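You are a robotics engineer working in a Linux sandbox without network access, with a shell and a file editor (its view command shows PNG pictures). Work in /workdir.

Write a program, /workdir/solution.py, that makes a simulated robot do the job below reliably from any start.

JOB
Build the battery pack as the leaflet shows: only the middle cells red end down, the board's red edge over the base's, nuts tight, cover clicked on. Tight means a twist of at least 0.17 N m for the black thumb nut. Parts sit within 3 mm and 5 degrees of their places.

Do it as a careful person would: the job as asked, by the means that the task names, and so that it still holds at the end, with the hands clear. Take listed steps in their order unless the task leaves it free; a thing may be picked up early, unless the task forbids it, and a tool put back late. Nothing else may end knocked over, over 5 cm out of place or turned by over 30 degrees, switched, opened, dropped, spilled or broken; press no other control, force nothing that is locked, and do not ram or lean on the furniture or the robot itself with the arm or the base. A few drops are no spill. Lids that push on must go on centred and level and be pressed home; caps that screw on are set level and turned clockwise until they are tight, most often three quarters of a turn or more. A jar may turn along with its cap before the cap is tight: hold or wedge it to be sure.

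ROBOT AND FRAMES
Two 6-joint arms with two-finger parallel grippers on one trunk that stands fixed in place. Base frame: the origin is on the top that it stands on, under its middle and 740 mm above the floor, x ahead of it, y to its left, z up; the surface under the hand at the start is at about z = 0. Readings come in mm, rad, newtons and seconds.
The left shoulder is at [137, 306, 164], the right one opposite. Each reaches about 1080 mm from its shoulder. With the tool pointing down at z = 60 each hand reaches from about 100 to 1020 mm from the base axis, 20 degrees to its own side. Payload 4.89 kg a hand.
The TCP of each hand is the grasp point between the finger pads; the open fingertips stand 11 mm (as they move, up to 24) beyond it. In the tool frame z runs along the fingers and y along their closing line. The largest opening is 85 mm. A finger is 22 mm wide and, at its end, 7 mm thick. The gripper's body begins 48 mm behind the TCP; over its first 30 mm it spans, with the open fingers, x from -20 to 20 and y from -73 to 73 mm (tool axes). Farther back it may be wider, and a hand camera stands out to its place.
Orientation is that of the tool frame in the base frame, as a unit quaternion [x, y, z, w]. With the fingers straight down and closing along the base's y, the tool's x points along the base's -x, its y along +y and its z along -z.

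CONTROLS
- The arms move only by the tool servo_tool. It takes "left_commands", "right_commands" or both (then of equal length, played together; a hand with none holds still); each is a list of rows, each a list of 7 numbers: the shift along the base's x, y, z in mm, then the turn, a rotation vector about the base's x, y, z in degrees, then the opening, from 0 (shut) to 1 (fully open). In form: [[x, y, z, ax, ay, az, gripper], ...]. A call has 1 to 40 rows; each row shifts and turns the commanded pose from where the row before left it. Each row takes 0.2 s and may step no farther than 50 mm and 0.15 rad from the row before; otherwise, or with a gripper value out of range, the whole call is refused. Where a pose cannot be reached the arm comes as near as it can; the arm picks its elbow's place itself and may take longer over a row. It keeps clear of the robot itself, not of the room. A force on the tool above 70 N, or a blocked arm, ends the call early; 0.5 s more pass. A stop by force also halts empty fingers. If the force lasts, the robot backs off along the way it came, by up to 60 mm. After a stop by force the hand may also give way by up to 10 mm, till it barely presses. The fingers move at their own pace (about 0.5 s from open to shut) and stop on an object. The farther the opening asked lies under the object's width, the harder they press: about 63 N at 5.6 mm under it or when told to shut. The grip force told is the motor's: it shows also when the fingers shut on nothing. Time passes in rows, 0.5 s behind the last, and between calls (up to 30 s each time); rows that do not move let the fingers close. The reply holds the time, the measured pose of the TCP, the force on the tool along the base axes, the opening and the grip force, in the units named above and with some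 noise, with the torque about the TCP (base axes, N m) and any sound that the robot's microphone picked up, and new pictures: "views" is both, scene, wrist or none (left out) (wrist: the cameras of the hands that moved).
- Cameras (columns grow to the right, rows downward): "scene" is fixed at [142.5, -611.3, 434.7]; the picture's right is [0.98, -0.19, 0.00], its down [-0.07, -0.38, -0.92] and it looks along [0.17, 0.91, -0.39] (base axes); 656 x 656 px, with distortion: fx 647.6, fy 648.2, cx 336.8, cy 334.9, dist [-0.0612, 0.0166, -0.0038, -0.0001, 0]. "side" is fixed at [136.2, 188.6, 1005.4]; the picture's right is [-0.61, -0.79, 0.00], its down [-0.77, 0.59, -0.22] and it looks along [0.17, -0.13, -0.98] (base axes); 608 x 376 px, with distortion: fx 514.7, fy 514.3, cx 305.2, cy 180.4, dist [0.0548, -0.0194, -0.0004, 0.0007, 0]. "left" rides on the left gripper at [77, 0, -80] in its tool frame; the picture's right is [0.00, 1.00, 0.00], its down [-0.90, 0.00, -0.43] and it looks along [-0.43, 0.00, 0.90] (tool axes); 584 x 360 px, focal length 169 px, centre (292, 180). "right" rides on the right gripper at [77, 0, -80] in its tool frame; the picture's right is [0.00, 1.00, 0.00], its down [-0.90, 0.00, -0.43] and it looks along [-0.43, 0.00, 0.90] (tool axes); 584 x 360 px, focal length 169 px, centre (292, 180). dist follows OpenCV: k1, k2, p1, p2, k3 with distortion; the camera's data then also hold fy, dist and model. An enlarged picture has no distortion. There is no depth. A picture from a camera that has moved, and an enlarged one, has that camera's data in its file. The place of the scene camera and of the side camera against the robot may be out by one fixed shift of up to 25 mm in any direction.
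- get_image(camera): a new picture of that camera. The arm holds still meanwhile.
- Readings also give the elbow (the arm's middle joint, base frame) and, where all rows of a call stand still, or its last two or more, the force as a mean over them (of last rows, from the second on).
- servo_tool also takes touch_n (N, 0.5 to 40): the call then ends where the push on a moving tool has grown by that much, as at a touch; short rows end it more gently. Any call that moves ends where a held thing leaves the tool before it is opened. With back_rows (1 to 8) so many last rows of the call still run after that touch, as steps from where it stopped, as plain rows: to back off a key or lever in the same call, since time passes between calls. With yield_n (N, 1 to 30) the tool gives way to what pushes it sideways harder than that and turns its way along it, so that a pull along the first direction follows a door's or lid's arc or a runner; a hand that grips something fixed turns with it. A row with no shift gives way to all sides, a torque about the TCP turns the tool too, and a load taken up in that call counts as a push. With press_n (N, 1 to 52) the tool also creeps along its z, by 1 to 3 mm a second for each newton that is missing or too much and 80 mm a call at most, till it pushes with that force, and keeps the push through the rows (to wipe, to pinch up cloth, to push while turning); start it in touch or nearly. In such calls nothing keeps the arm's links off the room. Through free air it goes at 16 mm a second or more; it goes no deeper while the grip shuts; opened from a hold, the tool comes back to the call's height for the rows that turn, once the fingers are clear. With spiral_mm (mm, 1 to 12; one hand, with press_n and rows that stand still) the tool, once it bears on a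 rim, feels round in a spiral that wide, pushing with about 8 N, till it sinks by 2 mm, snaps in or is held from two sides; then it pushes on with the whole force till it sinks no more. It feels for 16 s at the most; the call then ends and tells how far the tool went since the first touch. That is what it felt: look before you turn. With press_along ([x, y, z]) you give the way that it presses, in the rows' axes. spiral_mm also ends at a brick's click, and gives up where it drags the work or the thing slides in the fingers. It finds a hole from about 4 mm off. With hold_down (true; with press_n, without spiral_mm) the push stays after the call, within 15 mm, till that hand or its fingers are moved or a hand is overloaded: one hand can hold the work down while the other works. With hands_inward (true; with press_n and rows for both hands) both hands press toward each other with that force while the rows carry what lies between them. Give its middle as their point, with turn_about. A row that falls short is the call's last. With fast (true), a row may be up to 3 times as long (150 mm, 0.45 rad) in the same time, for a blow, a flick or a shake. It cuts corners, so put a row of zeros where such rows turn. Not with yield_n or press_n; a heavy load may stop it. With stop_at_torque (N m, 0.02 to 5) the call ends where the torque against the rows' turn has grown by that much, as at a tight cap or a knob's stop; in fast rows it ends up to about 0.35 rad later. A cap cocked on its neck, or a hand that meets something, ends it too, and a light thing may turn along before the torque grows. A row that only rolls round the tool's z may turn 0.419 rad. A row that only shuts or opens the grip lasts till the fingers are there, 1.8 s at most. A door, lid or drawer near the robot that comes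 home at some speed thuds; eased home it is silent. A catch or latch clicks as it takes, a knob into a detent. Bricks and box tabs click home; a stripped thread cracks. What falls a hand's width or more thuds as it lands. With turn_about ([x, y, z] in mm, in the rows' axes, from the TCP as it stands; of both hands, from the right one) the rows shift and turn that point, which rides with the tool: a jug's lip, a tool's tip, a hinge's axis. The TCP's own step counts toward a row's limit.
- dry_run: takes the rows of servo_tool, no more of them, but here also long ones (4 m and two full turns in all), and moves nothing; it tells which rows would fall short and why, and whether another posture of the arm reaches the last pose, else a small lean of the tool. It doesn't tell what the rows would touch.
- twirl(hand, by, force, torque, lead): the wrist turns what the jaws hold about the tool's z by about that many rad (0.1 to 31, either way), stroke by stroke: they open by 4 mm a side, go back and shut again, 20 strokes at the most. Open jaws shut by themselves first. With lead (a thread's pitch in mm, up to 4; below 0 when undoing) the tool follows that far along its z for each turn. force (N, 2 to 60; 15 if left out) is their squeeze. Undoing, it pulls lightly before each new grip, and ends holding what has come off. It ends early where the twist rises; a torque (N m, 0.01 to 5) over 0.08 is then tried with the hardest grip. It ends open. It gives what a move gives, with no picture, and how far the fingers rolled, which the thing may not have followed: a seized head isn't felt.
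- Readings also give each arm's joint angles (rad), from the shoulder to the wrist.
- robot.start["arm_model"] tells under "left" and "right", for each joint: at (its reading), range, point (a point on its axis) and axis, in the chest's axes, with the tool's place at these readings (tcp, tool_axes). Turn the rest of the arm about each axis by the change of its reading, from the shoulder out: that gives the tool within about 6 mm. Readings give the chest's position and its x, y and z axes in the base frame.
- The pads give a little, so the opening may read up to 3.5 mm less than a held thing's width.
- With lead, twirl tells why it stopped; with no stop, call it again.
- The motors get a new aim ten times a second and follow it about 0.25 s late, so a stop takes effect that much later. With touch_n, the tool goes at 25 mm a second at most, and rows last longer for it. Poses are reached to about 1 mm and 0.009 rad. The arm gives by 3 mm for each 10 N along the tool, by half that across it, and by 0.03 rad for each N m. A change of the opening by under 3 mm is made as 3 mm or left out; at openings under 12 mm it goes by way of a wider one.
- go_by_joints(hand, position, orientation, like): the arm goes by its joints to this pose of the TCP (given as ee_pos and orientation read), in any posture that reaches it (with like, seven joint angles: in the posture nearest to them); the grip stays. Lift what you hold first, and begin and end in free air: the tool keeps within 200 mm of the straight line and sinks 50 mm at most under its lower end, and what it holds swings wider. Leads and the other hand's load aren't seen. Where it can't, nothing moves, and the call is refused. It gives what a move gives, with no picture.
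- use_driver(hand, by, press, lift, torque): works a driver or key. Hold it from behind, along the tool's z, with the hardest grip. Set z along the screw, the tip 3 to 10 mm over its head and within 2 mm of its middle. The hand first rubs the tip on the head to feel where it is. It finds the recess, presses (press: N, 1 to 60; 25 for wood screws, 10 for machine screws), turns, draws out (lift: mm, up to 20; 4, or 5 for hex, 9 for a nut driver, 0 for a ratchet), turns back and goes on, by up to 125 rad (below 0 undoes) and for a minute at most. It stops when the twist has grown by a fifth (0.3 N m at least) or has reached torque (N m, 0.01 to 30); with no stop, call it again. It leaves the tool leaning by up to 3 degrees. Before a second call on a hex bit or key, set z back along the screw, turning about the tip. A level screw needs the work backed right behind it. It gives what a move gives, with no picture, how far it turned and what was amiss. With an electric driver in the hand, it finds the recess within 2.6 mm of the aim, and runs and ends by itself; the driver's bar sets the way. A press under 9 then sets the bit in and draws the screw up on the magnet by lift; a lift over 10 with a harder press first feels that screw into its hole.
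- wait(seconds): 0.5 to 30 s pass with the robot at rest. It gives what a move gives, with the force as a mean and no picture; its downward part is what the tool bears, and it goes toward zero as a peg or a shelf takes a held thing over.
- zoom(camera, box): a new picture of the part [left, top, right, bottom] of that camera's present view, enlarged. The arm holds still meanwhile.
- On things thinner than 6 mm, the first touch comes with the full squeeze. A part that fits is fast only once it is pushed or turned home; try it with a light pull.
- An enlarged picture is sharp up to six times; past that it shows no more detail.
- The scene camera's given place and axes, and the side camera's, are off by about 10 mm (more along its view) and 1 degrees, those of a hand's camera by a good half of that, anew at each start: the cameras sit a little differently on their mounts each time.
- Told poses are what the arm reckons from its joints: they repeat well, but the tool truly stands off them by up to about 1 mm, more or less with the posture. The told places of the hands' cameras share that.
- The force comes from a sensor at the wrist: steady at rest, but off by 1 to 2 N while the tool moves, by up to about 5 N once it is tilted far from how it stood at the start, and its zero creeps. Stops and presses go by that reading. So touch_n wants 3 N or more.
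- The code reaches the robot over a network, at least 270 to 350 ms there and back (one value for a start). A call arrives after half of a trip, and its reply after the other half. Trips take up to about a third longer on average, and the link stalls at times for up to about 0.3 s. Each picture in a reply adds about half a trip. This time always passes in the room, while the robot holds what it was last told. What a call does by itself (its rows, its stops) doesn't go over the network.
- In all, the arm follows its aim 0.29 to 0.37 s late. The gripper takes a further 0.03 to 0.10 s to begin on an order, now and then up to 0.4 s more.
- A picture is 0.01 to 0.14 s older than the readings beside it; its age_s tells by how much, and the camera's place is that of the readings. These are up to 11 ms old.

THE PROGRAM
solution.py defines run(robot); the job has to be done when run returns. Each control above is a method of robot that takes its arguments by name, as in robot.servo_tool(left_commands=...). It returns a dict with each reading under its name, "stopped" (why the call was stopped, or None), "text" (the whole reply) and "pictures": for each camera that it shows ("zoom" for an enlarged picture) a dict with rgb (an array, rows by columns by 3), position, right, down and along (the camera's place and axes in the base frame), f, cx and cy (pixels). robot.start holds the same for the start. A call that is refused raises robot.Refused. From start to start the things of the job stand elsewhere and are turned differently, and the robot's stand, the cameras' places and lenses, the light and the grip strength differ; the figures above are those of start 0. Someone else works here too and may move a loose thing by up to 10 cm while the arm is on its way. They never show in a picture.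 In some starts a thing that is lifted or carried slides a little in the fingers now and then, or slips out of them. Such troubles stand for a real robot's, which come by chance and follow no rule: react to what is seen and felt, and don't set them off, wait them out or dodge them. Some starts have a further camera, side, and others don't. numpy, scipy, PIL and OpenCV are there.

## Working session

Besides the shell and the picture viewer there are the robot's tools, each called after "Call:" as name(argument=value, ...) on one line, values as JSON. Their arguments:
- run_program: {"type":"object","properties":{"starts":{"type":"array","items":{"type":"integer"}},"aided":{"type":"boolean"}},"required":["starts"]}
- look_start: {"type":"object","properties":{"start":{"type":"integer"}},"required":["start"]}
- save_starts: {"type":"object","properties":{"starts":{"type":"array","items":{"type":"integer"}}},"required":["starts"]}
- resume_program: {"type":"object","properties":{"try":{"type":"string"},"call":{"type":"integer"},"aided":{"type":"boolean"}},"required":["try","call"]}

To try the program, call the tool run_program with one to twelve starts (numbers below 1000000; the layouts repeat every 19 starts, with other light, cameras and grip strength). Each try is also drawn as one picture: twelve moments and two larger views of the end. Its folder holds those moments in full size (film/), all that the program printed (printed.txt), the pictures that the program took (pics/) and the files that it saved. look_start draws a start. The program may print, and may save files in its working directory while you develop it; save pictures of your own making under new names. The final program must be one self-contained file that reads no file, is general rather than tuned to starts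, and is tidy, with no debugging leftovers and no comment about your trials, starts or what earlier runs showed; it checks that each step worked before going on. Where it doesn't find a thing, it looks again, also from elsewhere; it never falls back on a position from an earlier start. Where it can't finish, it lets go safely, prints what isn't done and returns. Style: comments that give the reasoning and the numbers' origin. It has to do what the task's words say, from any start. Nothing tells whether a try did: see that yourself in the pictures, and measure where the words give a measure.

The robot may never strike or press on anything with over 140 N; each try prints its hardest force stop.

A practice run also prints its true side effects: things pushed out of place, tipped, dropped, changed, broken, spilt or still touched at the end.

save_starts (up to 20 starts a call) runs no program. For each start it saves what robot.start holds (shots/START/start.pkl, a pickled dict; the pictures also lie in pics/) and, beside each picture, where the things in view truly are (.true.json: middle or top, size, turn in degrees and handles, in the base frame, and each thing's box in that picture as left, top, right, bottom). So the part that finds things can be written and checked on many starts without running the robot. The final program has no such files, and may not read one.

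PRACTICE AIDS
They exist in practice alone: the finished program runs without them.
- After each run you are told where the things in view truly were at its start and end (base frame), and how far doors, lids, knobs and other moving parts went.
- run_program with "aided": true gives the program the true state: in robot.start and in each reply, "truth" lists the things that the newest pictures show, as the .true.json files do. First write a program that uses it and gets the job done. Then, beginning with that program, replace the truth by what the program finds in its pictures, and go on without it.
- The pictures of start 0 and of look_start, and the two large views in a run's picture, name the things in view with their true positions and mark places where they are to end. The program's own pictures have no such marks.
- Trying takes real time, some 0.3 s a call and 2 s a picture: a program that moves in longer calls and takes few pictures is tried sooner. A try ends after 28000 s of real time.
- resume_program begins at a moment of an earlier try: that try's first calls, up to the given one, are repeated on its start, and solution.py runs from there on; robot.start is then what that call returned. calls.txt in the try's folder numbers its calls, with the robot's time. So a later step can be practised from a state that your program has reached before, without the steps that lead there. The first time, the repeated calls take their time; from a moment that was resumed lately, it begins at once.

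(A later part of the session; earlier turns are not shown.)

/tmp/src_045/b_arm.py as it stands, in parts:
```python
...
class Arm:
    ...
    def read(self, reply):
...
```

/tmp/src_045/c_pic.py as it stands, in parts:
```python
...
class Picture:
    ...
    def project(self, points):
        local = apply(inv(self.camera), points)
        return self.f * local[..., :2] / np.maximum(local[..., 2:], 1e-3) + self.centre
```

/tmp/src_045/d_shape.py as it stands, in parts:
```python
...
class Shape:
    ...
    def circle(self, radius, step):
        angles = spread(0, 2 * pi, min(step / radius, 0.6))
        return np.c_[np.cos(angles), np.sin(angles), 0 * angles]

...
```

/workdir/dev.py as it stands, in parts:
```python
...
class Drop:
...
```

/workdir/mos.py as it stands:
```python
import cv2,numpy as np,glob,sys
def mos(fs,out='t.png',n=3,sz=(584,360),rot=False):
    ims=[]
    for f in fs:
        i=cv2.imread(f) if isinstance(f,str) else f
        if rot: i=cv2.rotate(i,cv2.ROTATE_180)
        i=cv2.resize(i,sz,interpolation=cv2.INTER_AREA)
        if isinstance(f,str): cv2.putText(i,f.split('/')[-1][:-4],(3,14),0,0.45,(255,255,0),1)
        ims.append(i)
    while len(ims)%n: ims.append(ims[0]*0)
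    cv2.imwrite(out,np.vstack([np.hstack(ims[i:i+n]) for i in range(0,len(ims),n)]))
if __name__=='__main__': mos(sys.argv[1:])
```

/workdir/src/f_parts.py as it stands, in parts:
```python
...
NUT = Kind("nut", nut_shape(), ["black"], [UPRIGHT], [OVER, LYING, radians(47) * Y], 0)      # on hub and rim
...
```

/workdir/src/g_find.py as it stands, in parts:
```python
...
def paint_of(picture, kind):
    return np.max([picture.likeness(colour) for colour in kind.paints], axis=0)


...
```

```bash
cd /workdir && export OMP_NUM_THREADS=1 && cat > /tmp/a.py <<'E'
exec(open('dev.py').read())
d=Drop('/workdir/runs/046_start2/drop01.pkl');row=[];r2=[]
for p in d.wide:
    im=p.rgb[...,::-1].copy();c=tuple(int(v) for v in p.project(d.c));cv2.circle(im,c,25,(0,255,255));row.append(cv2.resize(im,(260,160)));r2.append(cv2.resize(cv2.cvtColor(np.uint8(255*paint_of(p,NUT)),cv2.COLOR_GRAY2BGR),(260,160)))
cv2.imwrite('/tmp/o.png',np.vstack([np.hstack(row),np.hstack(r2)]));print(d.c,[x['centre'] for x in d.seen if 'nut' in x['name']])
E
python - < /tmp/a.py
```

```text
[ 575. -120.    9.] [[320.0, 170.0, 8.0], [575.0, -120.0, 9.0]]
```

```bash
cd /workdir && grep -E "chosen|TROUBLE|CHECK|sight (cover|module|fuse)" runs/045_start31/notes.txt | awk '$1>700' | sed -E 's/ [0-9]+s w[0-9]+//; s/ d \[.*//; s/  +/ /g; s/\[0. 0. 0.\]//' | cut -c1-80 | awk '{k=$2 $3; if (k!=l || $2!="sight") print; l=k}' | head -40
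```

```text
702 CHECKPOINT s12
707 chosen nut right 0 0 45 11.20  35 5.90
832 CHECKPOINT s13
858 chosen cover right 1 0 34 11.50  24 6.50
860 sight cover 0.93 0.99 at [420.6 276.3 -0.5]
904 chosen cover right 1 0 34 11.50  24 6.50
906 sight cover 0.97 0.99 at [399.7 178.9 -0.5]
951 chosen cover right 1 45 85.00 11.50  78 6.50
953 sight cover 0.98 1.00 at [419.7 269.7 -0.6]
981 chosen fuse right 1 90 39 11.50  29 6.50
983 sight fuse 0.92 1.00 at [330.2 241.6 2.8]
1012 chosen fuse left 0 55 39 11.50  29 3.50
1014 sight fuse 0.94 1.00 at [370.4 252.9 2.8]
1064 CHECKPOINT s14
1080 chosen module right 1 135 38 5.20  36 6.50
1082 sight module 0.78 1.00 at [ 370.9 -142.3 7. ]
1106 chosen module right 0 45 46 11.50  36 5.70
1108 sight module 0.73 1.00 at [366.4 195.9 7. ]
1140 TROUBLE the right hand met something on its way down
1150 TROUBLE the right arm did not get through: leant on something
1165 sight module 0.72 1.00 at [ 427.3 -146.3 7. ]
1170 chosen module right 0 55 46 11.10  36 5.40
1172 sight module 0.87 1.00 at [ 427. -146.8 7. ]
1186 TROUBLE the pack is not where it was
1197 TROUBLE something is in the way under the module
1212 sight module 0.86 1.00 at [313.4 270.6 7. ]
```

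```bash
cd /workdir && wc -l src/*.py && cat build.py && cat cfg.json && cat /tmp/ed.py && ls runs | tail -5
```

```text
   103 src/a_core.py
   225 src/b_arm.py
    99 src/c_pic.py
   194 src/d_shape.py
    49 src/d_zhand.py
   227 src/e_fit.py
   214 src/f_parts.py
   331 src/g_find.py
   231 src/h_plan.py
   290 src/i_work.py
   117 src/i_zplan.py
   103 src/i_zzwrench.py
   387 src/j_job.py
    25 src/k_run.py
  2595 total
import sys,glob
src=''.join(open(f).read() for f in sorted(glob.glob('/workdir/src/*.py')))
for extra in sys.argv[1:]: src+='\n\n'+open(extra).read()
open('/workdir/solution.py','w').write(src.rstrip()+'\n')
{"exec":"/workdir/exp/drops.py"}
def sub(f,a,b,n=1):
    f='/workdir/src/'+f; s=open(f).read(); assert s.count(a)>=1,(f,a); open(f,'w').write(s.replace(a,b) if n==0 else s.replace(a,b,n))
def cut(f,a,b,new=''):
    f='/workdir/src/'+f; s=open(f).read(); i=s.index(a); j=s.index(b,i) if b else len(s); open(f,'w').write(s[:i]+new+s[j:])
046_start2
046_start3
046_start4
046_start5
046_start6
```

```bash
cd /workdir && cat src/i_work.py
```

```text
# ---------------------------------------------------------------------------------------
# Moving about, looking and picking up
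# ---------------------------------------------------------------------------------------

# Where each hand stops to look over the bench.
SURVEY = {"left": [(450, 460), (450, 330), (450, 190), (320, 210), (320, 380)],
          "right": [(450, 50), (450, -100), (450, -250), (450, -380), (310, -290), (310, -130), (310, 40),
                    (170, 240), (170, 90), (170, -50), (170, -200)]}
ELSEWHERE = (-35, 55), 75      # a second survey is shifted so, and turned by so many degrees
CLEAR_HEIGHT, SURVEY_HEIGHT, SEARCH_HEIGHT = 330, 270, 220
SURVEY_BOX = [110, 0, 475, 225]      # the part of the picture that the open fingers leave free
WIDE_ROUND = (30, 0), (-40, -90), (100, -90), (100, 90), (-40, 90)
CLOSE_ROUND = (-70, 110), (110, 150), (70, 0), (110, -150), (-70, -110)
HOVER = 55
PICK_MARGINS, RELEASE_MARGINS = (20, 12, 7), (10, 6, 3.5)


class Worker:
    """Works with one arm at a time; the other waits upright over its foot."""

    def __init__(self, robot):
        self.robot, self.bench = robot, Bench()
        self.arms = [Arm(robot, "right"), Arm(robot, "left")]
        self.arm, self.parked = self.arms[1], []
        self.held, self.grasp, self.in_hand, self.held_width = None, None, None, 0
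        self.picture = None      # the last close look
        self.landed_early = False
        self.lost = []           # parts that are no longer where they were seen

    # -- Moving

    def hub(self, arm, yaw=0.0):
        return pointing_down(HUB * [1, arm.sign, 1] + 420 * Z, yaw)

    def glide(self, arm, *corners):
        """Goes straight from corner to corner, where nothing stands; tells whether it could."""
        poses, q = [arm.pose], arm.q
        for corner in corners:
            line = arm.line(poses[-1], q, corner)
            if line is None or any(self.bench.arm_room(arm, angles, [self.held]) < -3 for _, angles in line):
                return False
            poses, q = poses + [T for T, _ in line], line[-1][1]
        if not arm.clear_of_robot(poses[1:]):
            return False
        arm.follow(poses[1:])
        return True

    def rise(self, arm, height):
        """Takes a hand up to a height. A stretched arm has to draw in for that."""
        up, inward = max(0, height - arm.pose[2, 3]) * Z, (arm.points[0] - arm.pose[:3, 3]) * [1, 1, 0]
        if up[2] > 5 and not any(self.glide(arm, shift(*up + share * inward) @ arm.pose) for share in (0, 0.1, 0.2)):
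            if arm is not self.arm or not self.travel(self.hub(arm)):
                raise Trouble(f"the {arm.side} hand can't rise")

    def park(self, arm):
        self.rise(arm, CLEAR_HEIGHT)
        upright = swing(arm.pose[:3, 2], -Z) @ arm.pose
        # Turned well inward, it has its shoulder behind the bench.
        for inward, yaw in itertools.product((65, 50), (yaw_of(upright) + pi, 0)):
            hub = self.hub(arm, yaw)
            rest = arm.forward(np.r_[np.radians([inward, 0, 25, 25, 90]), np.clip(arm.q[5], -2.5, 2.5)])[0]
            if self.glide(arm, hub, rest):
                self.parked.append(arm)
                return
        raise Trouble(f"the {arm.side} arm can't make way")

    def use(self, arm):
        for other in self.arms:
            if other is not arm and other not in self.parked:
                self.park(other)
        if arm in self.parked:
            if not self.glide(arm, self.hub(arm)):
                raise Trouble(f"the {arm.side} arm can't get to work")
            self.parked.remove(arm)
        self.arm = arm

    def by_readiness(self):
        return sorted(self.arms, key=lambda arm: arm is not self.arm)

    def load(self):
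        return None if self.held is None else apply(self.in_hand, self.held.kind.skin[::3])

    def travel(self, goal):
        """Takes the hand to a pose by a free way; tells whether there was one."""
        arm = self.arm
        way = self.bench.route(arm, arm.pose, arm.q, goal, self.load(), [self.held], self.held and arm.width)
        if way is None or not arm.clear_of_robot([T for T, _ in way]):
            return False
        arm.follow([T for T, _ in way])
        self.check_hold()
        return True

    # -- Looking

    def survey(self, aside=(0, 0), spin=0):
        """Pictures of the whole bench, from two sides."""
        pictures = []
        for arm in self.arms[::-1]:
            self.use(arm)
            self.rise(arm, CLEAR_HEIGHT)      # it may start from behind a leaflet
            self.glide(arm, placed(arm.pose, HUB * [1, arm.sign, 1] + CLEAR_HEIGHT * Z))
            arm.grip(FULL_OPENING)
            stops = np.array(SURVEY[arm.side]) + aside
            for yaw, some in ((spin, stops), (spin - 150 * arm.sign, stops[::-1])):
                for x, y in some:
                    if self.glide(arm, pointing_down([x, y, SURVEY_HEIGHT], radians(yaw))):
                        pictures.append(zoom(arm, SURVEY_BOX))
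            own = [picture for picture in pictures if picture.arm is arm]
            arm.cast = colour_cast(own) if len(own) > 4 else arm.cast
        return pictures

    def look_round(self, point, radius=None):
        """Pictures from five places: of the bench round a point, or close ones of a ball there."""
        pictures = []
        self.arm.opening = FULL_OPENING
        for offset in CLOSE_ROUND if radius else WIDE_ROUND:
            x, y = point[:2] + offset
            for yaw in (0, pi / 2, -pi / 2):
                if self.travel(pointing_down([np.clip(x, 170, 470), y, SEARCH_HEIGHT], yaw)):
                    pictures.append(zoom_on(self.arm, point + radius * np.r_[np.eye(3), -np.eye(3)]) if radius else zoom(self.arm, SURVEY_BOX))
                    break
        return pictures

    def lose(self, part, why):
        """Notes that a part has to be searched for, and gives the trouble to raise. It is
        still given room where it was, as it may merely have been hard to see."""
        self.lost.append(part)
        return Trouble(f"the {part.kind.name} {why}")

    def search(self):
        """Finds the lost parts again: round their last places, else on the whole bench."""
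        while self.lost:
            part = self.lost[-1]
            known = [other for other in self.bench.parts if other not in self.lost]
            # With only a part of the bench in view, a poor match may be some other thing.
            found = (find(self.look_round(part.middle), part.kind, 1, known, 0.1 * (part.kind in NEEDED))
                     or find(self.survey(), part.kind, 1, known)
                     or find(self.survey(*ELSEWHERE), part.kind, 1, known, -0.2))
            if not found:
                raise GiveUp(f"the {part.kind.name} is nowhere to be seen")
            note("found", part.kind.name, 0, 0, part.pose, found[0].pose)
            self.lost.pop().pose = found[0].pose

    def around(self, part):
        """The solids that may hide some of a part."""
        near = [other for other in self.bench.parts if other is not part and norm(other.middle - part.middle) < 200]
        return [solid for other in near for solid in other.solids] + hiding(part.kind, part.pose) + ROBOT_BODY

    def sight(self, part):
        """Takes a close look at a part that lies on the bench, and corrects its pose.
        Tells whether it is still about where it was."""
        kind, others = part.kind, self.around(part)
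        picture = self.picture = zoom_on(self.arm, part.skin, 12)
        picture.fingers += self.held.solids if self.held else []
        share, paint, T = recognise(picture, kind, part.pose, others)
        note("sight", kind.name, share, paint, part.pose, T, picture, kind)
        if share < (0.5 if kind in NEEDED else 0.42) or paint < 0.15:      # the pack's parts have play
            return False
        part.pose = kind.spun_like(T, part.pose)
        return True

    def sight_in_hand(self):
        """Finds how the held part sits between the pads, which let it slide only in their plane."""
        part, tool = self.held, self.arm.pose
        part.pose = tool @ self.in_hand
        picture, others = zoom_on(self.arm, part.skin, 20), self.around(part)
        T, share = close_fit(picture, part.kind, part.pose, [0.8, 0.4, 0.8], [0.3, 1.5, 0.3], 2, others, tool)
        first = share
        # It may have slid down, or turned between the pads. A plug's ends hardly show against them.
        if share < (0.55 if part.kind in PLUGS else 0.85):
            pads, paint = tool @ shift(z=fingertip(self.arm.width) - 6), paint_seen(picture, part.kind.shape, T, others)
            for drop, twist in itertools.product((0, 3, 6, 10), (0, -6, 6)):
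                guess = raised(pads @ turn(Y * radians(twist)) @ inv(pads) @ part.pose, -drop)
                slid, slid_share = close_fit(picture, part.kind, guess, [2, 0.4, 2], [0.3, 4, 0.3], 2.5, others, tool)
                if slid_share > max(share, first + 0.1) and paint_seen(picture, part.kind.shape, slid, others) > paint - 0.05:
                    T, share = slid, slid_share
        note("in hand", part.kind.name + f"{first:.2f}", share, paint_seen(picture, part.kind.shape, T), part.pose, T, picture, part.kind, tool)
        if share > 0.5:
            self.in_hand, part.pose = inv(tool) @ T, T

    def check_hold(self):
        part = self.held
        if part is not None:
            part.pose = self.arm.pose @ self.in_hand
            if self.arm.width < self.held_width - 4:
                self.held = None
                part.pose = part.kind.rested(raised(part.pose, -part.skin[:, 2].min()))
                raise self.lose(part, "has slipped out")

    # -- Picking up

    def approach(self, arm, stance):
        """An arm's poses and joint angles on its way down to a stance, or None. The way
        starts where the arm is if it is at work, else over the middle of the bench."""
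        hub = self.hub(arm)
        way = [(arm.pose, arm.q) if arm is self.arm else (hub, arm.inverse(hub, arm.q_model))]
        corners = [raised(way[0][0], max(0, 200 - way[0][0][2, 3])), stance.above(HOVER + 60), stance.tool]
        for by_hub in ([], [placed(stance.tool, hub[:3, 3])]):
            way = way[:1]
            for corner in corners[:1] + by_hub + corners[1:]:
                line = arm.line(*way[-1], corner)
                if line is None:
                    break
                way += line
            else:
                return way[1:]
        return None

    def pick_up(self, part, stance):
        """Takes a part that the hand hovers over, and lifts it. Tells whether it did: a close
        look may show that the part lies otherwise than thought, which calls for a new plan."""
        arm, width = self.arm, stance.grasp.width
        height = part.skin[:, 2].max() + 4 - apply(stance.tool, hand_skin(stance.opening, 7))[:, 2].min()
        moves = [-height * Z]
        if stance.aside.any():
            height, moves = 10, [-10 * Z, -stance.aside * [1, 1, 0], -stance.aside[2] * Z]
        # One look from where it hovers, and one just before the fingers go round the part.
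        part.pose = stance.pose
        hidden = self.bench.hidden(part, stance) > 0.6
        for look in range(1 if hidden else 2):
            if not self.sight(part):
                arm.refused += [stance.tool] if hidden else []
                raise self.lose(part, "is not where it was")
            distance, angle = apart(stance.pose, part.pose)
            if angle > 0.2 or distance > max(3, stance.play):
                return False
            stance.pose = part.pose
            if look == 0 or apart(arm.pose, stance.above(height))[0] > 1.5:
                arm.settle(stance.above(height), 0.6)
        if not all(arm.feel(move, 6, 3) for move in moves):
            arm.refused.append(stance.tool)
            raise self.lose(part, "is not free to be taken")
        arm.grip(width - 9)
        arm.send(arm.still(2))
        if not width - 4.5 < arm.width < width + 2:
            arm.grip(stance.opening)
            raise self.lose(part, "is not between the fingers")
        # The pads centre and square the part; the rest is as it was seen.
        planned, seen = inv(stance.grasp.T), inv(arm.pose) @ part.pose
        self.in_hand = shift(*apply(seen, stance.grasp.T[:3, 3]) * [1, 0, 1]) @ planned
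        self.held, self.grasp, self.held_width = part, stance.grasp, arm.width
        note("gripped", part.kind.name, arm.width, 0, planned, seen)
        arm.follow([shift(*stance.aside + 4 * Z) @ arm.pose], 4)
        arm.follow([stance.above(HOVER)], 15)
        self.check_hold()
        return True

    def set_down(self, put):
        """Carries the held part to a place on the bench and lowers it by feel."""
        arm, part = self.arm, self.held
        if not self.travel(put.above(HOVER)):
            raise Trouble("no way to a free spot")
        self.sight_in_hand()
        home = put.pose @ inv(self.in_hand)
        arm.settle(raised(home, HOVER - 15), 0.8)
        if arm.feel((6 + home[2, 3] - arm.pose[2, 3]) * Z, 5, 3):
            arm.feel(-12 * Z, 3, 0.7)
        self.check_hold()
        early, before = arm.pose[2, 3] > home[2, 3] + 5, self.landed_early
        self.landed_early = early and not before
        if self.landed_early:      # if that happens twice, the part is held otherwise than thought
            self.bench.blocked.append(part.middle)
            raise Trouble(f"something is in the way under the {part.kind.name}")
        self.let_go(put.opening)
        part.stopovers = [*part.stopovers[-2:], part.middle]
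        if early or not self.sight(part):
            raise self.lose(part, "did not stay where it was put")

    def let_go(self, opening):
        """Opens the fingers and draws them up."""
        arm = self.arm
        self.held.pose, self.held = arm.pose @ self.in_hand, None
        arm.grip(opening)
        arm.follow([raised(arm.pose, HOVER)], 10)

    def back_off(self):
        """After a trouble: draws the hand up, from under the trunk's plate first back."""
        arm = self.arm
        for move in (0 * Z, *(45 * sign * unit(arm.pose[:3, 2] * [1, 1, 0]) for sign in (-1, 1))):
            points = apply(shift(*move) @ arm.pose, hand_skin(round(arm.width), 7))
            if min(solid.distance(points + rise * Z).min() for solid in ROBOT_BODY for rise in (20, 60)) > 2:
                arm.feel(move + 3 * Z, 15)
                arm.feel(max(0, min(70, 200 - arm.pose[2, 3])) * Z, 15, 5)
                break
        try:
            self.check_hold()
        except Trouble as trouble:
            print(trouble)
```

```bash
cd /workdir && cat src/j_job.py src/k_run.py
```

```text
# ---------------------------------------------------------------------------------------
# The job
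# ---------------------------------------------------------------------------------------

class Step:
    """A part of the leaflet: its pose in the pack, how far over that it first engages, and
    the earlier step whose part has the holes for it."""

    def __init__(self, kind, place, entry, host=None):
        self.kind, self.place, self.entry, self.host = kind, place, entry, host
        # How far short it may stop and count as down; a nut's thread takes it the last 5 mm.
        self.slack = 6.5 if kind is NUT else 2
        # From how far short it is well enough guided to be let go of and pressed home.
        self.tight = 0 if kind is NUT else entry - 1.2 if kind in PLUGS else min(entry - 3, 15)


def on_studs(kind, x, z):
    return Step(kind, shift(x, 0, z), STUD_TOP - z)


SOCKET_TOP = 92
LOWER_HOLDER, TOP_BOARD = on_studs(HOLDER, 0, 14), on_studs(BOARD, 0, 79)
# The leaflet's order. The two middle cells, at x = 0, go in upside down. Fuse and module share
# one picture; the fuse is first, as fingers that hold it would not pass the wider module.
STEPS = [LOWER_HOLDER,
         *(Step(CELL, shift(x, y, 14) if x else shift(x, y, 79) @ turn(Y * pi), 18, LOWER_HOLDER)
           for x, y in CELL_PLACES),
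         *(on_studs(SPACER, x, 32) for x in STUDS),
         on_studs(HOLDER, 0, 61),
         TOP_BOARD,
         *(on_studs(NUT, x, 80.6) for x in STUDS),
         Step(FUSE, shift(16, 0, SOCKET_TOP), PIN_LENGTH, TOP_BOARD),
         Step(MODULE, shift(-16, 0, SOCKET_TOP), PIN_LENGTH, TOP_BOARD),
         Step(COVER, shift(z=6), 100)]
FIRM_PUSH = 50      # push fits take up to 45 N, and the sensor may be off by a few


def pack_kind(steps):
    """What the pack looks like after some steps."""
    return stacked(tuple(steps)) if steps else BASE


@lru_cache(None)
def stacked(steps):
    shape = Shape().add(BASE.shape, np.eye(4))
    for step in steps:
        shape.add(step.kind.shape, step.place)
    spots, normals = shape.spots.transpose(1, 0, 2)
    shows = np.ones(len(spots), bool)
    for solid in shape.solids:
        shows &= ~solid.hides(spots + normals, spots + 1000 * (normals + 1.5 * Z))
    shape.spots, shape.colours = shape.spots[shows], shape.colours[shows]
    broad = [step.kind for step in steps if step.kind in (HOLDER, BOARD, COVER)]
    return Kind("pack", shape, [BASE, *broad][-1].paints, [UPRIGHT], [], 1)


class Builder(Worker):

    def __init__(self, robot):
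        super().__init__(robot)
        self.pack, self.done = None, []      # done: the steps whose parts are on the pack
        self.tight = []                      # those whose nuts are tight

    def loose(self, kind):
        return [part for part in self.bench.parts if part.kind is kind and part is not self.pack]

    def take_stock(self):
        """Finds all parts, and what else stands on the bench."""
        for arm in self.arms:
            note("calibrated", arm.side, calibrate(arm))

        def complete(pictures, caution=0.0):
            for kind, count in NEEDED.items():
                if len(self.loose(kind)) < count:
                    self.bench.parts += find(pictures, kind, count - len(self.loose(kind)), self.bench.parts, caution)
            note("have", len(self.bench.parts))
            return len(self.bench.parts) == sum(NEEDED.values())
        first = self.survey()
        if not complete(first):
            second = self.survey(*ELSEWHERE)
            if not complete(second):
                complete(first + second, -0.25)
        self.bench.set_relief(relief(first, self.bench.parts))
        if not self.loose(BASE):
            raise GiveUp("the base is nowhere to be seen")
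        self.pack, = self.loose(BASE)

    def make_room(self, parts, goal, play):
        """Begins to set a loose part aside that keeps the hand from some parts or their goal."""
        def gap(other):
            points = [goal[:3, 3], *(part.middle for part in parts)]
            return min(norm(other.middle - point) for point in points) - other.kind.radius
        for other in sorted(self.bench.parts, key=gap):
            if other is not self.pack and other not in parts and gap(other) < 130:
                rest = self.bench.with_parts([part for part in self.bench.parts if part is not other])
                without = Planner(self, rest, parts, goal, play)
                if any(without.leads_on(part, part, stops) for stops in (0, 1) for part in parts):
                    return Planner(self, self.bench, [other], None, play).begin()
        return None

    def fetch(self, parts, goal, clear):
        """Takes one of some like parts in a grasp that fits a goal; gives the stance there."""
        for _ in range(8):
            for play in (2.5, 0):      # a tight squeeze is the last resort
                transfer = Planner(self, self.bench, parts, goal, play).begin(clear) or self.make_room(parts, goal, play)
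                if transfer:
                    break
            else:
                raise self.lose(parts[0], "is out of reach as it seems to lie")
            part, pick, put, last = transfer
            if self.pick_up(part, pick):
                if last:
                    return put
                self.set_down(put)
        raise Trouble(f"no firm hold on the {parts[0].kind.name}")

    def set_aside(self):
        """Frees the hand of what it holds, at an open place."""
        part, planner = self.held, Planner(self, self.bench, [self.held], None)
        for place in planner.stopovers(part):
            for put in planner.stances(part, place, self.grasp, False):
                if planner.stands(self.arm, part, put) and self.travel(put.above(HOVER)):
                    return self.set_down(put)
        raise GiveUp(f"there is no place to set the {part.kind.name} down")

    def cramped(self, step, pose):
        """Whether the hands would lack room for a step, with the base at a pose."""
        number, parts = STEPS.index(step), self.loose(step.kind)
        later = {other.kind for other in STEPS[number:]} - {step.kind}
        bench = self.bench.with_parts([Part(pack_kind(STEPS[:number]), pose), *(p for kind in later for p in self.loose(kind))])
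        planner, part = Planner(self, bench, parts, pose @ step.place), parts[0]
        # The keyed module can be taken only by the side that is up. A nut needs room to turn.
        grasps = [grasp for grasp in planner.grasps if grasp.firm and (step.kind is not MODULE or (part.pose @ grasp.T)[2, 2] < -0.3)]
        fitting = (put for arm in self.by_readiness() for grasp in grasps
                   for put in planner.stances(part, None, grasp, False) if planner.stands(arm, part, put))
        return next(itertools.islice(fitting, 15 if step.kind is NUT else 0, None), None) is None

    def place_base(self):
        """Shifts the base if it stands too near the trunk or otherwise awkwardly, keeping
        within the 5 cm and 30 degrees by which things may be displaced."""
        here = self.pack.pose
        outward = unit(here[:3, 3] * [1, 1, 0])
        # It may creep by a few millimetres while it is worked on.
        snags = [step for step in STEPS if self.loose(step.kind) and self.cramped(step, shift(*-4 * outward) @ here)]
        for way, twist in itertools.product((0, 45, -45, 90, -90) if snags else (), (0, 22, -22)):
            there = shift(*apply(turn(Z * radians(way)), 40 * outward)) @ here @ turn(Z * radians(twist))
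            if self.bench.room(apply(there, BASE.skin), [self.pack]) > 8:
                if not any(self.cramped(step, shift(*-4 * outward) @ there) for step in snags + STEPS if self.loose(step.kind)):
                    note("base to", way, twist, [STEPS.index(s) for s in snags])
                    return self.set_down(self.fetch([self.pack], there, HOVER))

    def view_pack(self, step, put):
        """Carries the part over its seat, and on the way looks at the pack."""
        place = inv(self.pack.pose) @ put.pose
        clear = max(step.entry, self.pack.skin[:, 2].max() - apply(put.pose, step.kind.skin)[:, 2].min()) + 20
        over = put.above(clear)
        if step.kind in (HOLDER, BOARD, COVER):      # these would hide the pack
            back = shift(x=-125 if step.kind is COVER else -95)
            views = [over @ move for move in (back, shift(y=120), shift(y=-120), turn(Z * pi) @ back,
                                              turn(Z * pi / 2) @ back, turn(-Z * pi / 2) @ back)]
        else:                                        # a leaning hand has its camera low
            views = [raised(over, 110), over] if put.grasp.lean else [over, raised(over, 60)]
        if not any(self.travel(view) and self.sight(self.pack) for view in views):
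            raise self.lose(self.pack, "is not where it was")
        put.pose = self.pack.pose @ place
        if step.host:      # it has up to a millimetre of play on the studs
            host = self.pack.pose @ step.host.place
            seen, share, _ = self.sight_on_pack(step.host, [0.7, 0.7, 0.4], [0.2, 0.2, 0.7])
            if share > 0.6:
                put.pose = seen @ inv(host) @ put.pose
        if not self.travel(put.above(clear)):
            raise Trouble("no way to the pack")
        self.sight_in_hand()
        distance, angle = apart(self.in_hand, inv(self.grasp.T))
        if distance > 12 or angle > 0.2:
            raise Trouble(f"the {step.kind.name} has slid too far in the fingers")
        if step.kind in (SPACER, NUT):      # what is seen of the pack has play round the studs
            stud = shift(*put.pose[:2, 3], STUD_TOP)
            picture = zoom_on(self.arm, apply(stud, STUD.skin))
            seen, share = close_fit(picture, STUD, scanned(picture, STUD, stud, self.held.solids),
                                    [1, 1, 0.01], [0.01] * 3, 0.5, self.held.solids)
            note("stud", "", share, 0.0, stud, seen, picture, STUD)
            if share > 0.6 and apart(seen, stud)[0] < 2.5:
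                put.pose = seen @ inv(stud) @ put.pose

    def sight_on_pack(self, step, shifts, degrees, highest=0):
        """Fits one of the pack's parts, which may stand so much too high, by itself to the last
        picture of the pack. Gives its pose, and the shares of its edges and paint that are seen."""
        others = Part(pack_kind([other for other in self.done if other is not step]), self.pack.pose).solids
        results = []
        for rise in np.arange(0, highest + 1, 2.5):
            T, share = close_fit(self.picture, step.kind, raised(self.pack.pose @ step.place, rise), shifts, degrees, 1.5, others)
            results.append((T, share, paint_seen(self.picture, step.kind.shape, T, others)))
            if share > 0.8:
                break
        T, share, paint = max(results, key=lambda result: result[1] + result[2] / 2 - result[0][2, 3] / 100)
        note("on pack", step.kind.name, share, paint, self.pack.pose @ step.place, T, self.picture, step.kind)
        return T, share, paint

    def insert(self, step, put):
        """Lowers the held part by feel; gives how far it stays short of its place."""
        arm = self.arm
        home = put.pose @ inv(self.in_hand)

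        def short():
            self.check_hold()
            return arm.pose[2, 3] - home[2, 3]
        arm.settle(raised(home, step.entry + 3))
        note("settled", step.kind.name, 0, 0, raised(home, step.entry + 3), arm.pose)
        for _ in range(3):
            # Slowly while it enters and as it comes home, faster in between.
            legs = [(height, pace) for height, pace in ((step.entry - 4, 0.8), (3, 3)) if 3 <= height < short() - 1]
            for height, pace in legs if step.entry > 12 else []:
                if not arm.feel((height - short()) * Z, 4 + pace, pace):
                    break
            else:
                arm.feel((-4 - short()) * Z, 5, 0.8)
            note("down", short(), arm.force)
            before = short()
            if before > step.slack:
                arm.press(15, 3, spiral_mm=3)
                note("spiral", short(), arm.force)
            if not step.slack < short() < before - 1:
                break
        return short()

    def plug_in(self, step, put):
        """Starts the held plug in its socket; gives how far it stays short of its place.

        A socket grips the pins from its mouth on, so feeling round would drag the pack along.
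        The hand pushes as hard as the pads bear, and tries with a light pull. The pictures
        are least sure along the line of sight, so further tries are to either side that way."""
        arm = self.arm
        for aside in (0, 0.8, -0.8, 1.6, -1.6):
            arm.settle(raised(put.pose @ shift(x=aside) @ inv(self.in_hand), step.entry + 3))
            idle = arm.force[2]
            arm.feel(-9 * Z, 5, 0.8)
            bottom = arm.press(24, 8)
            self.check_hold()
            self.sight_in_hand()      # it may have slid in the pads rather than gone in
            short = self.held.pose[2, 3] - put.pose[2, 3]
            note("plug", aside, short, arm.force[2] - idle)
            if short < step.entry - 3.5:
                return short
            for _ in range(8):
                arm.nudge(1.3 * Z)
                note("pull", arm.force[2] - idle, arm.pose[2, 3] - bottom)
                if arm.force[2] < idle - 1.6:      # the pack weighs 6 N
                    arm.press(24, 6)
                    return min(short, step.tight)
                if arm.pose[2, 3] > bottom + 3:
                    break
        return np.inf

    def place(self, step):
        """Fetches a step's part and lets go of it in its seat; gives how far short it was felt to be."""
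        if not self.loose(step.kind):
            raise GiveUp(f"a {step.kind.name} is nowhere to be seen")
        put = self.fetch(self.loose(step.kind), self.pack.pose @ step.place, step.entry + 20)
        arm, part = self.arm, self.held
        arm.clicked = False
        for _ in range(2):
            self.view_pack(step, put)
            idle = arm.force[2]
            short = self.plug_in(step, put) if step.kind in PLUGS else self.insert(step, put)
            if short <= max(step.slack, step.tight):
                break
            height = arm.pose[2, 3]
            arm.feel(max(5, step.entry + 10 - short) * Z, 10)
            arm.send(arm.still(3))
            if arm.force[2] < idle - 3:      # it is fast after all, and the pack has come up with it
                arm.feel((height - 2 - arm.pose[2, 3]) * Z, 10, 1.5)
                break
        else:
            raise Trouble(f"the {step.kind.name} does not go in")
        if step.kind is COVER:
            arm.press(FIRM_PUSH, 10)
        self.bench.parts.remove(part)
        self.count_done([*self.done, step])
        if step.kind is NUT:      # the fingers stay round it
            self.held = None
        else:
            self.let_go(put.opening)
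        return short

    def count_done(self, steps):
        self.done, self.pack.kind = steps, pack_kind(steps)

    def go_over(self, point, yaws, what):
        """Brings the hand, fingers down, to 35 mm over a point of the pack."""
        poses = sorted((pointing_down(point, yaw) for yaw in yaws), key=lambda T: angle_between(T, self.arm.pose))
        if not any(self.travel(raised(T, 35)) for T in poses):
            raise Trouble(f"no way to the {what}")

    def check_seat(self, step):
        """Looks whether a step's part is on the pack; gives how far it stands over its place."""
        here, spot, seen = self.arm.pose, (self.pack.pose @ step.place)[:3, 3] * [1, 1, 0], False
        for view in (here, *(pointing_down(spot + SEARCH_HEIGHT * Z, yaw) for yaw in (0, pi / 2, -pi / 2))):
            if (view is here or self.travel(view)) and self.sight(self.pack):
                T, share, paint = self.sight_on_pack(step, [0.5, 0.5, 4], [1, 1, 1.5], max(step.tight, step.slack))
                if share > 0.45 and paint > 0.3 or step.kind in PLUGS and share > 0.3 and paint > 0.75:
                    return T[2, 3] - (self.pack.pose @ step.place)[2, 3]
                seen = True
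        whole = self.done
        self.count_done(whole[:-1])
        if not seen and not self.sight(self.pack):      # with the part or without, it isn't here
            self.count_done(whole)
            raise self.lose(self.pack, "is not where it was")
        self.bench.parts.append(Part(step.kind, step.kind.rested(self.pack.pose @ step.place)))
        raise self.lose(self.bench.parts[-1], "is not on the pack")

    def tighten(self, step, height):
        """Screws a nut down from a height with the fingers, which may still be round it."""
        arm, seat = self.arm, self.pack.pose @ step.place
        level = np.r_[seat[:2, 3], SOCKET_TOP + 2 + fingertip(24)]
        if norm(arm.pose[:3, 3] - level) > 10:
            arm.opening = NUT_OPENING
            self.go_over(level, np.arange(4) * pi / 2, "nut")
            arm.settle(placed(arm.pose, level + 15 * Z))
            if not arm.feel(-15 * Z, 5, 2):
                raise Trouble("the fingers met something by the nut")
        wrench = Wrench(arm, np.r_[arm.pose[:2, 3], level[2]])
        try:
            ends = wrench.roll_range(lambda hand: self.bench.room(hand, [self.pack]) > 5)
            wrench.run_down(*ends, height)
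            wrench.make_tight(*ends, seat)
            self.tight.append(step)
        finally:
            arm.relax()
            arm.grip(NUT_OPENING)
        arm.follow([raised(arm.pose, HOVER)], 10)

    def press_home(self, step):
        """Presses a part home with the fingertips; gives how far it then stands over its place."""
        arm, seat = self.arm, self.pack.pose @ step.place
        arm.opening = 7 if step.kind is SPACER else 0      # round the stud
        tips = np.r_[seat[:2, 3], apply(seat, step.kind.skin)[:, 2].max() + fingertip(arm.opening)]
        # The fingertips lie along a plug, and between the rows of cells on a holder.
        along = yaw_of(self.pack.pose) + (pi / 2 if step.kind in PLUGS else 0)
        self.go_over(tips, (along, along + pi), step.kind.name)
        arm.settle(raised(placed(arm.pose, tips), step.tight + 2), 0.6)
        arm.feel((tips[2] - 3 - arm.pose[2, 3]) * Z, 5, 0.8)
        note("on top", arm.pose[2, 3] - tips[2])
        short = arm.press(FIRM_PUSH, 8, seat[:3, 0] * (step.kind in PLUGS)) - tips[2]
        note("pressed", short)
        arm.follow([raised(arm.pose, HOVER)], 10)
        return short

    def attempt(self, step):
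        fresh = step not in self.done
        short = self.place(step) if fresh else np.inf
        if step.kind is NUT:
            if step not in self.tight:
                self.tighten(step, THREAD if fresh else self.check_seat(step) - 0.3)
            if self.check_seat(step) > 3:
                self.tight.remove(step)
                raise Trouble("the nut is tight but not down")
        elif step.kind in (*PLUGS, COVER):      # these snap home
            self.check_seat(step)
            short = self.press_home(step)
            self.check_seat(step)
            if not self.arm.clicked and (step.kind is COVER or short > 0):
                raise Trouble(f"the {step.kind.name} does not snap home")
        elif max(short, self.check_seat(step)) > 2:
            if self.press_home(step) > 2:
                raise Trouble(f"the {step.kind.name} does not go home")
            self.check_seat(step)

    def recover(self):
        """After a trouble: gets the hand up and empty, and finds what was lost."""
        self.back_off()
        if self.held:
            self.set_aside()
        self.search()

    def persist(self, action, *arguments):
        """Does something, and after a trouble looks again and does it anew."""
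        for tries in range(10):
            try:
                if tries:
                    self.recover()
                return action(*arguments)
            except Trouble as trouble:
                note("TROUBLE", trouble)
                print(f"Trouble: {trouble}.")
        raise GiveUp("too many troubles in a row")

    def withdraw(self):
        """Ends with the hand empty, open and well above the bench."""
        try:
            self.back_off()
            if self.held:
                self.set_aside()
            self.rise(self.arm, SURVEY_HEIGHT)
            self.arm.grip(FULL_OPENING)
        except (Trouble, GiveUp, self.robot.Refused) as reason:
            print(f"The hand could not be cleared: {reason}.")


def run(robot):
    builder, to_do = Builder(robot), list(STEPS)
    try:
        builder.persist(builder.take_stock)
        builder.persist(builder.place_base)
        while to_do:
            builder.persist(builder.attempt, to_do[0])
            to_do.pop(0)
        print("The pack is built.")
    except (GiveUp, robot.Refused) as reason:
        print(f"Stopped: {reason}. Not done: {', '.join(step.kind.name for step in to_do)}.")
    finally:
        builder.withdraw()
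```

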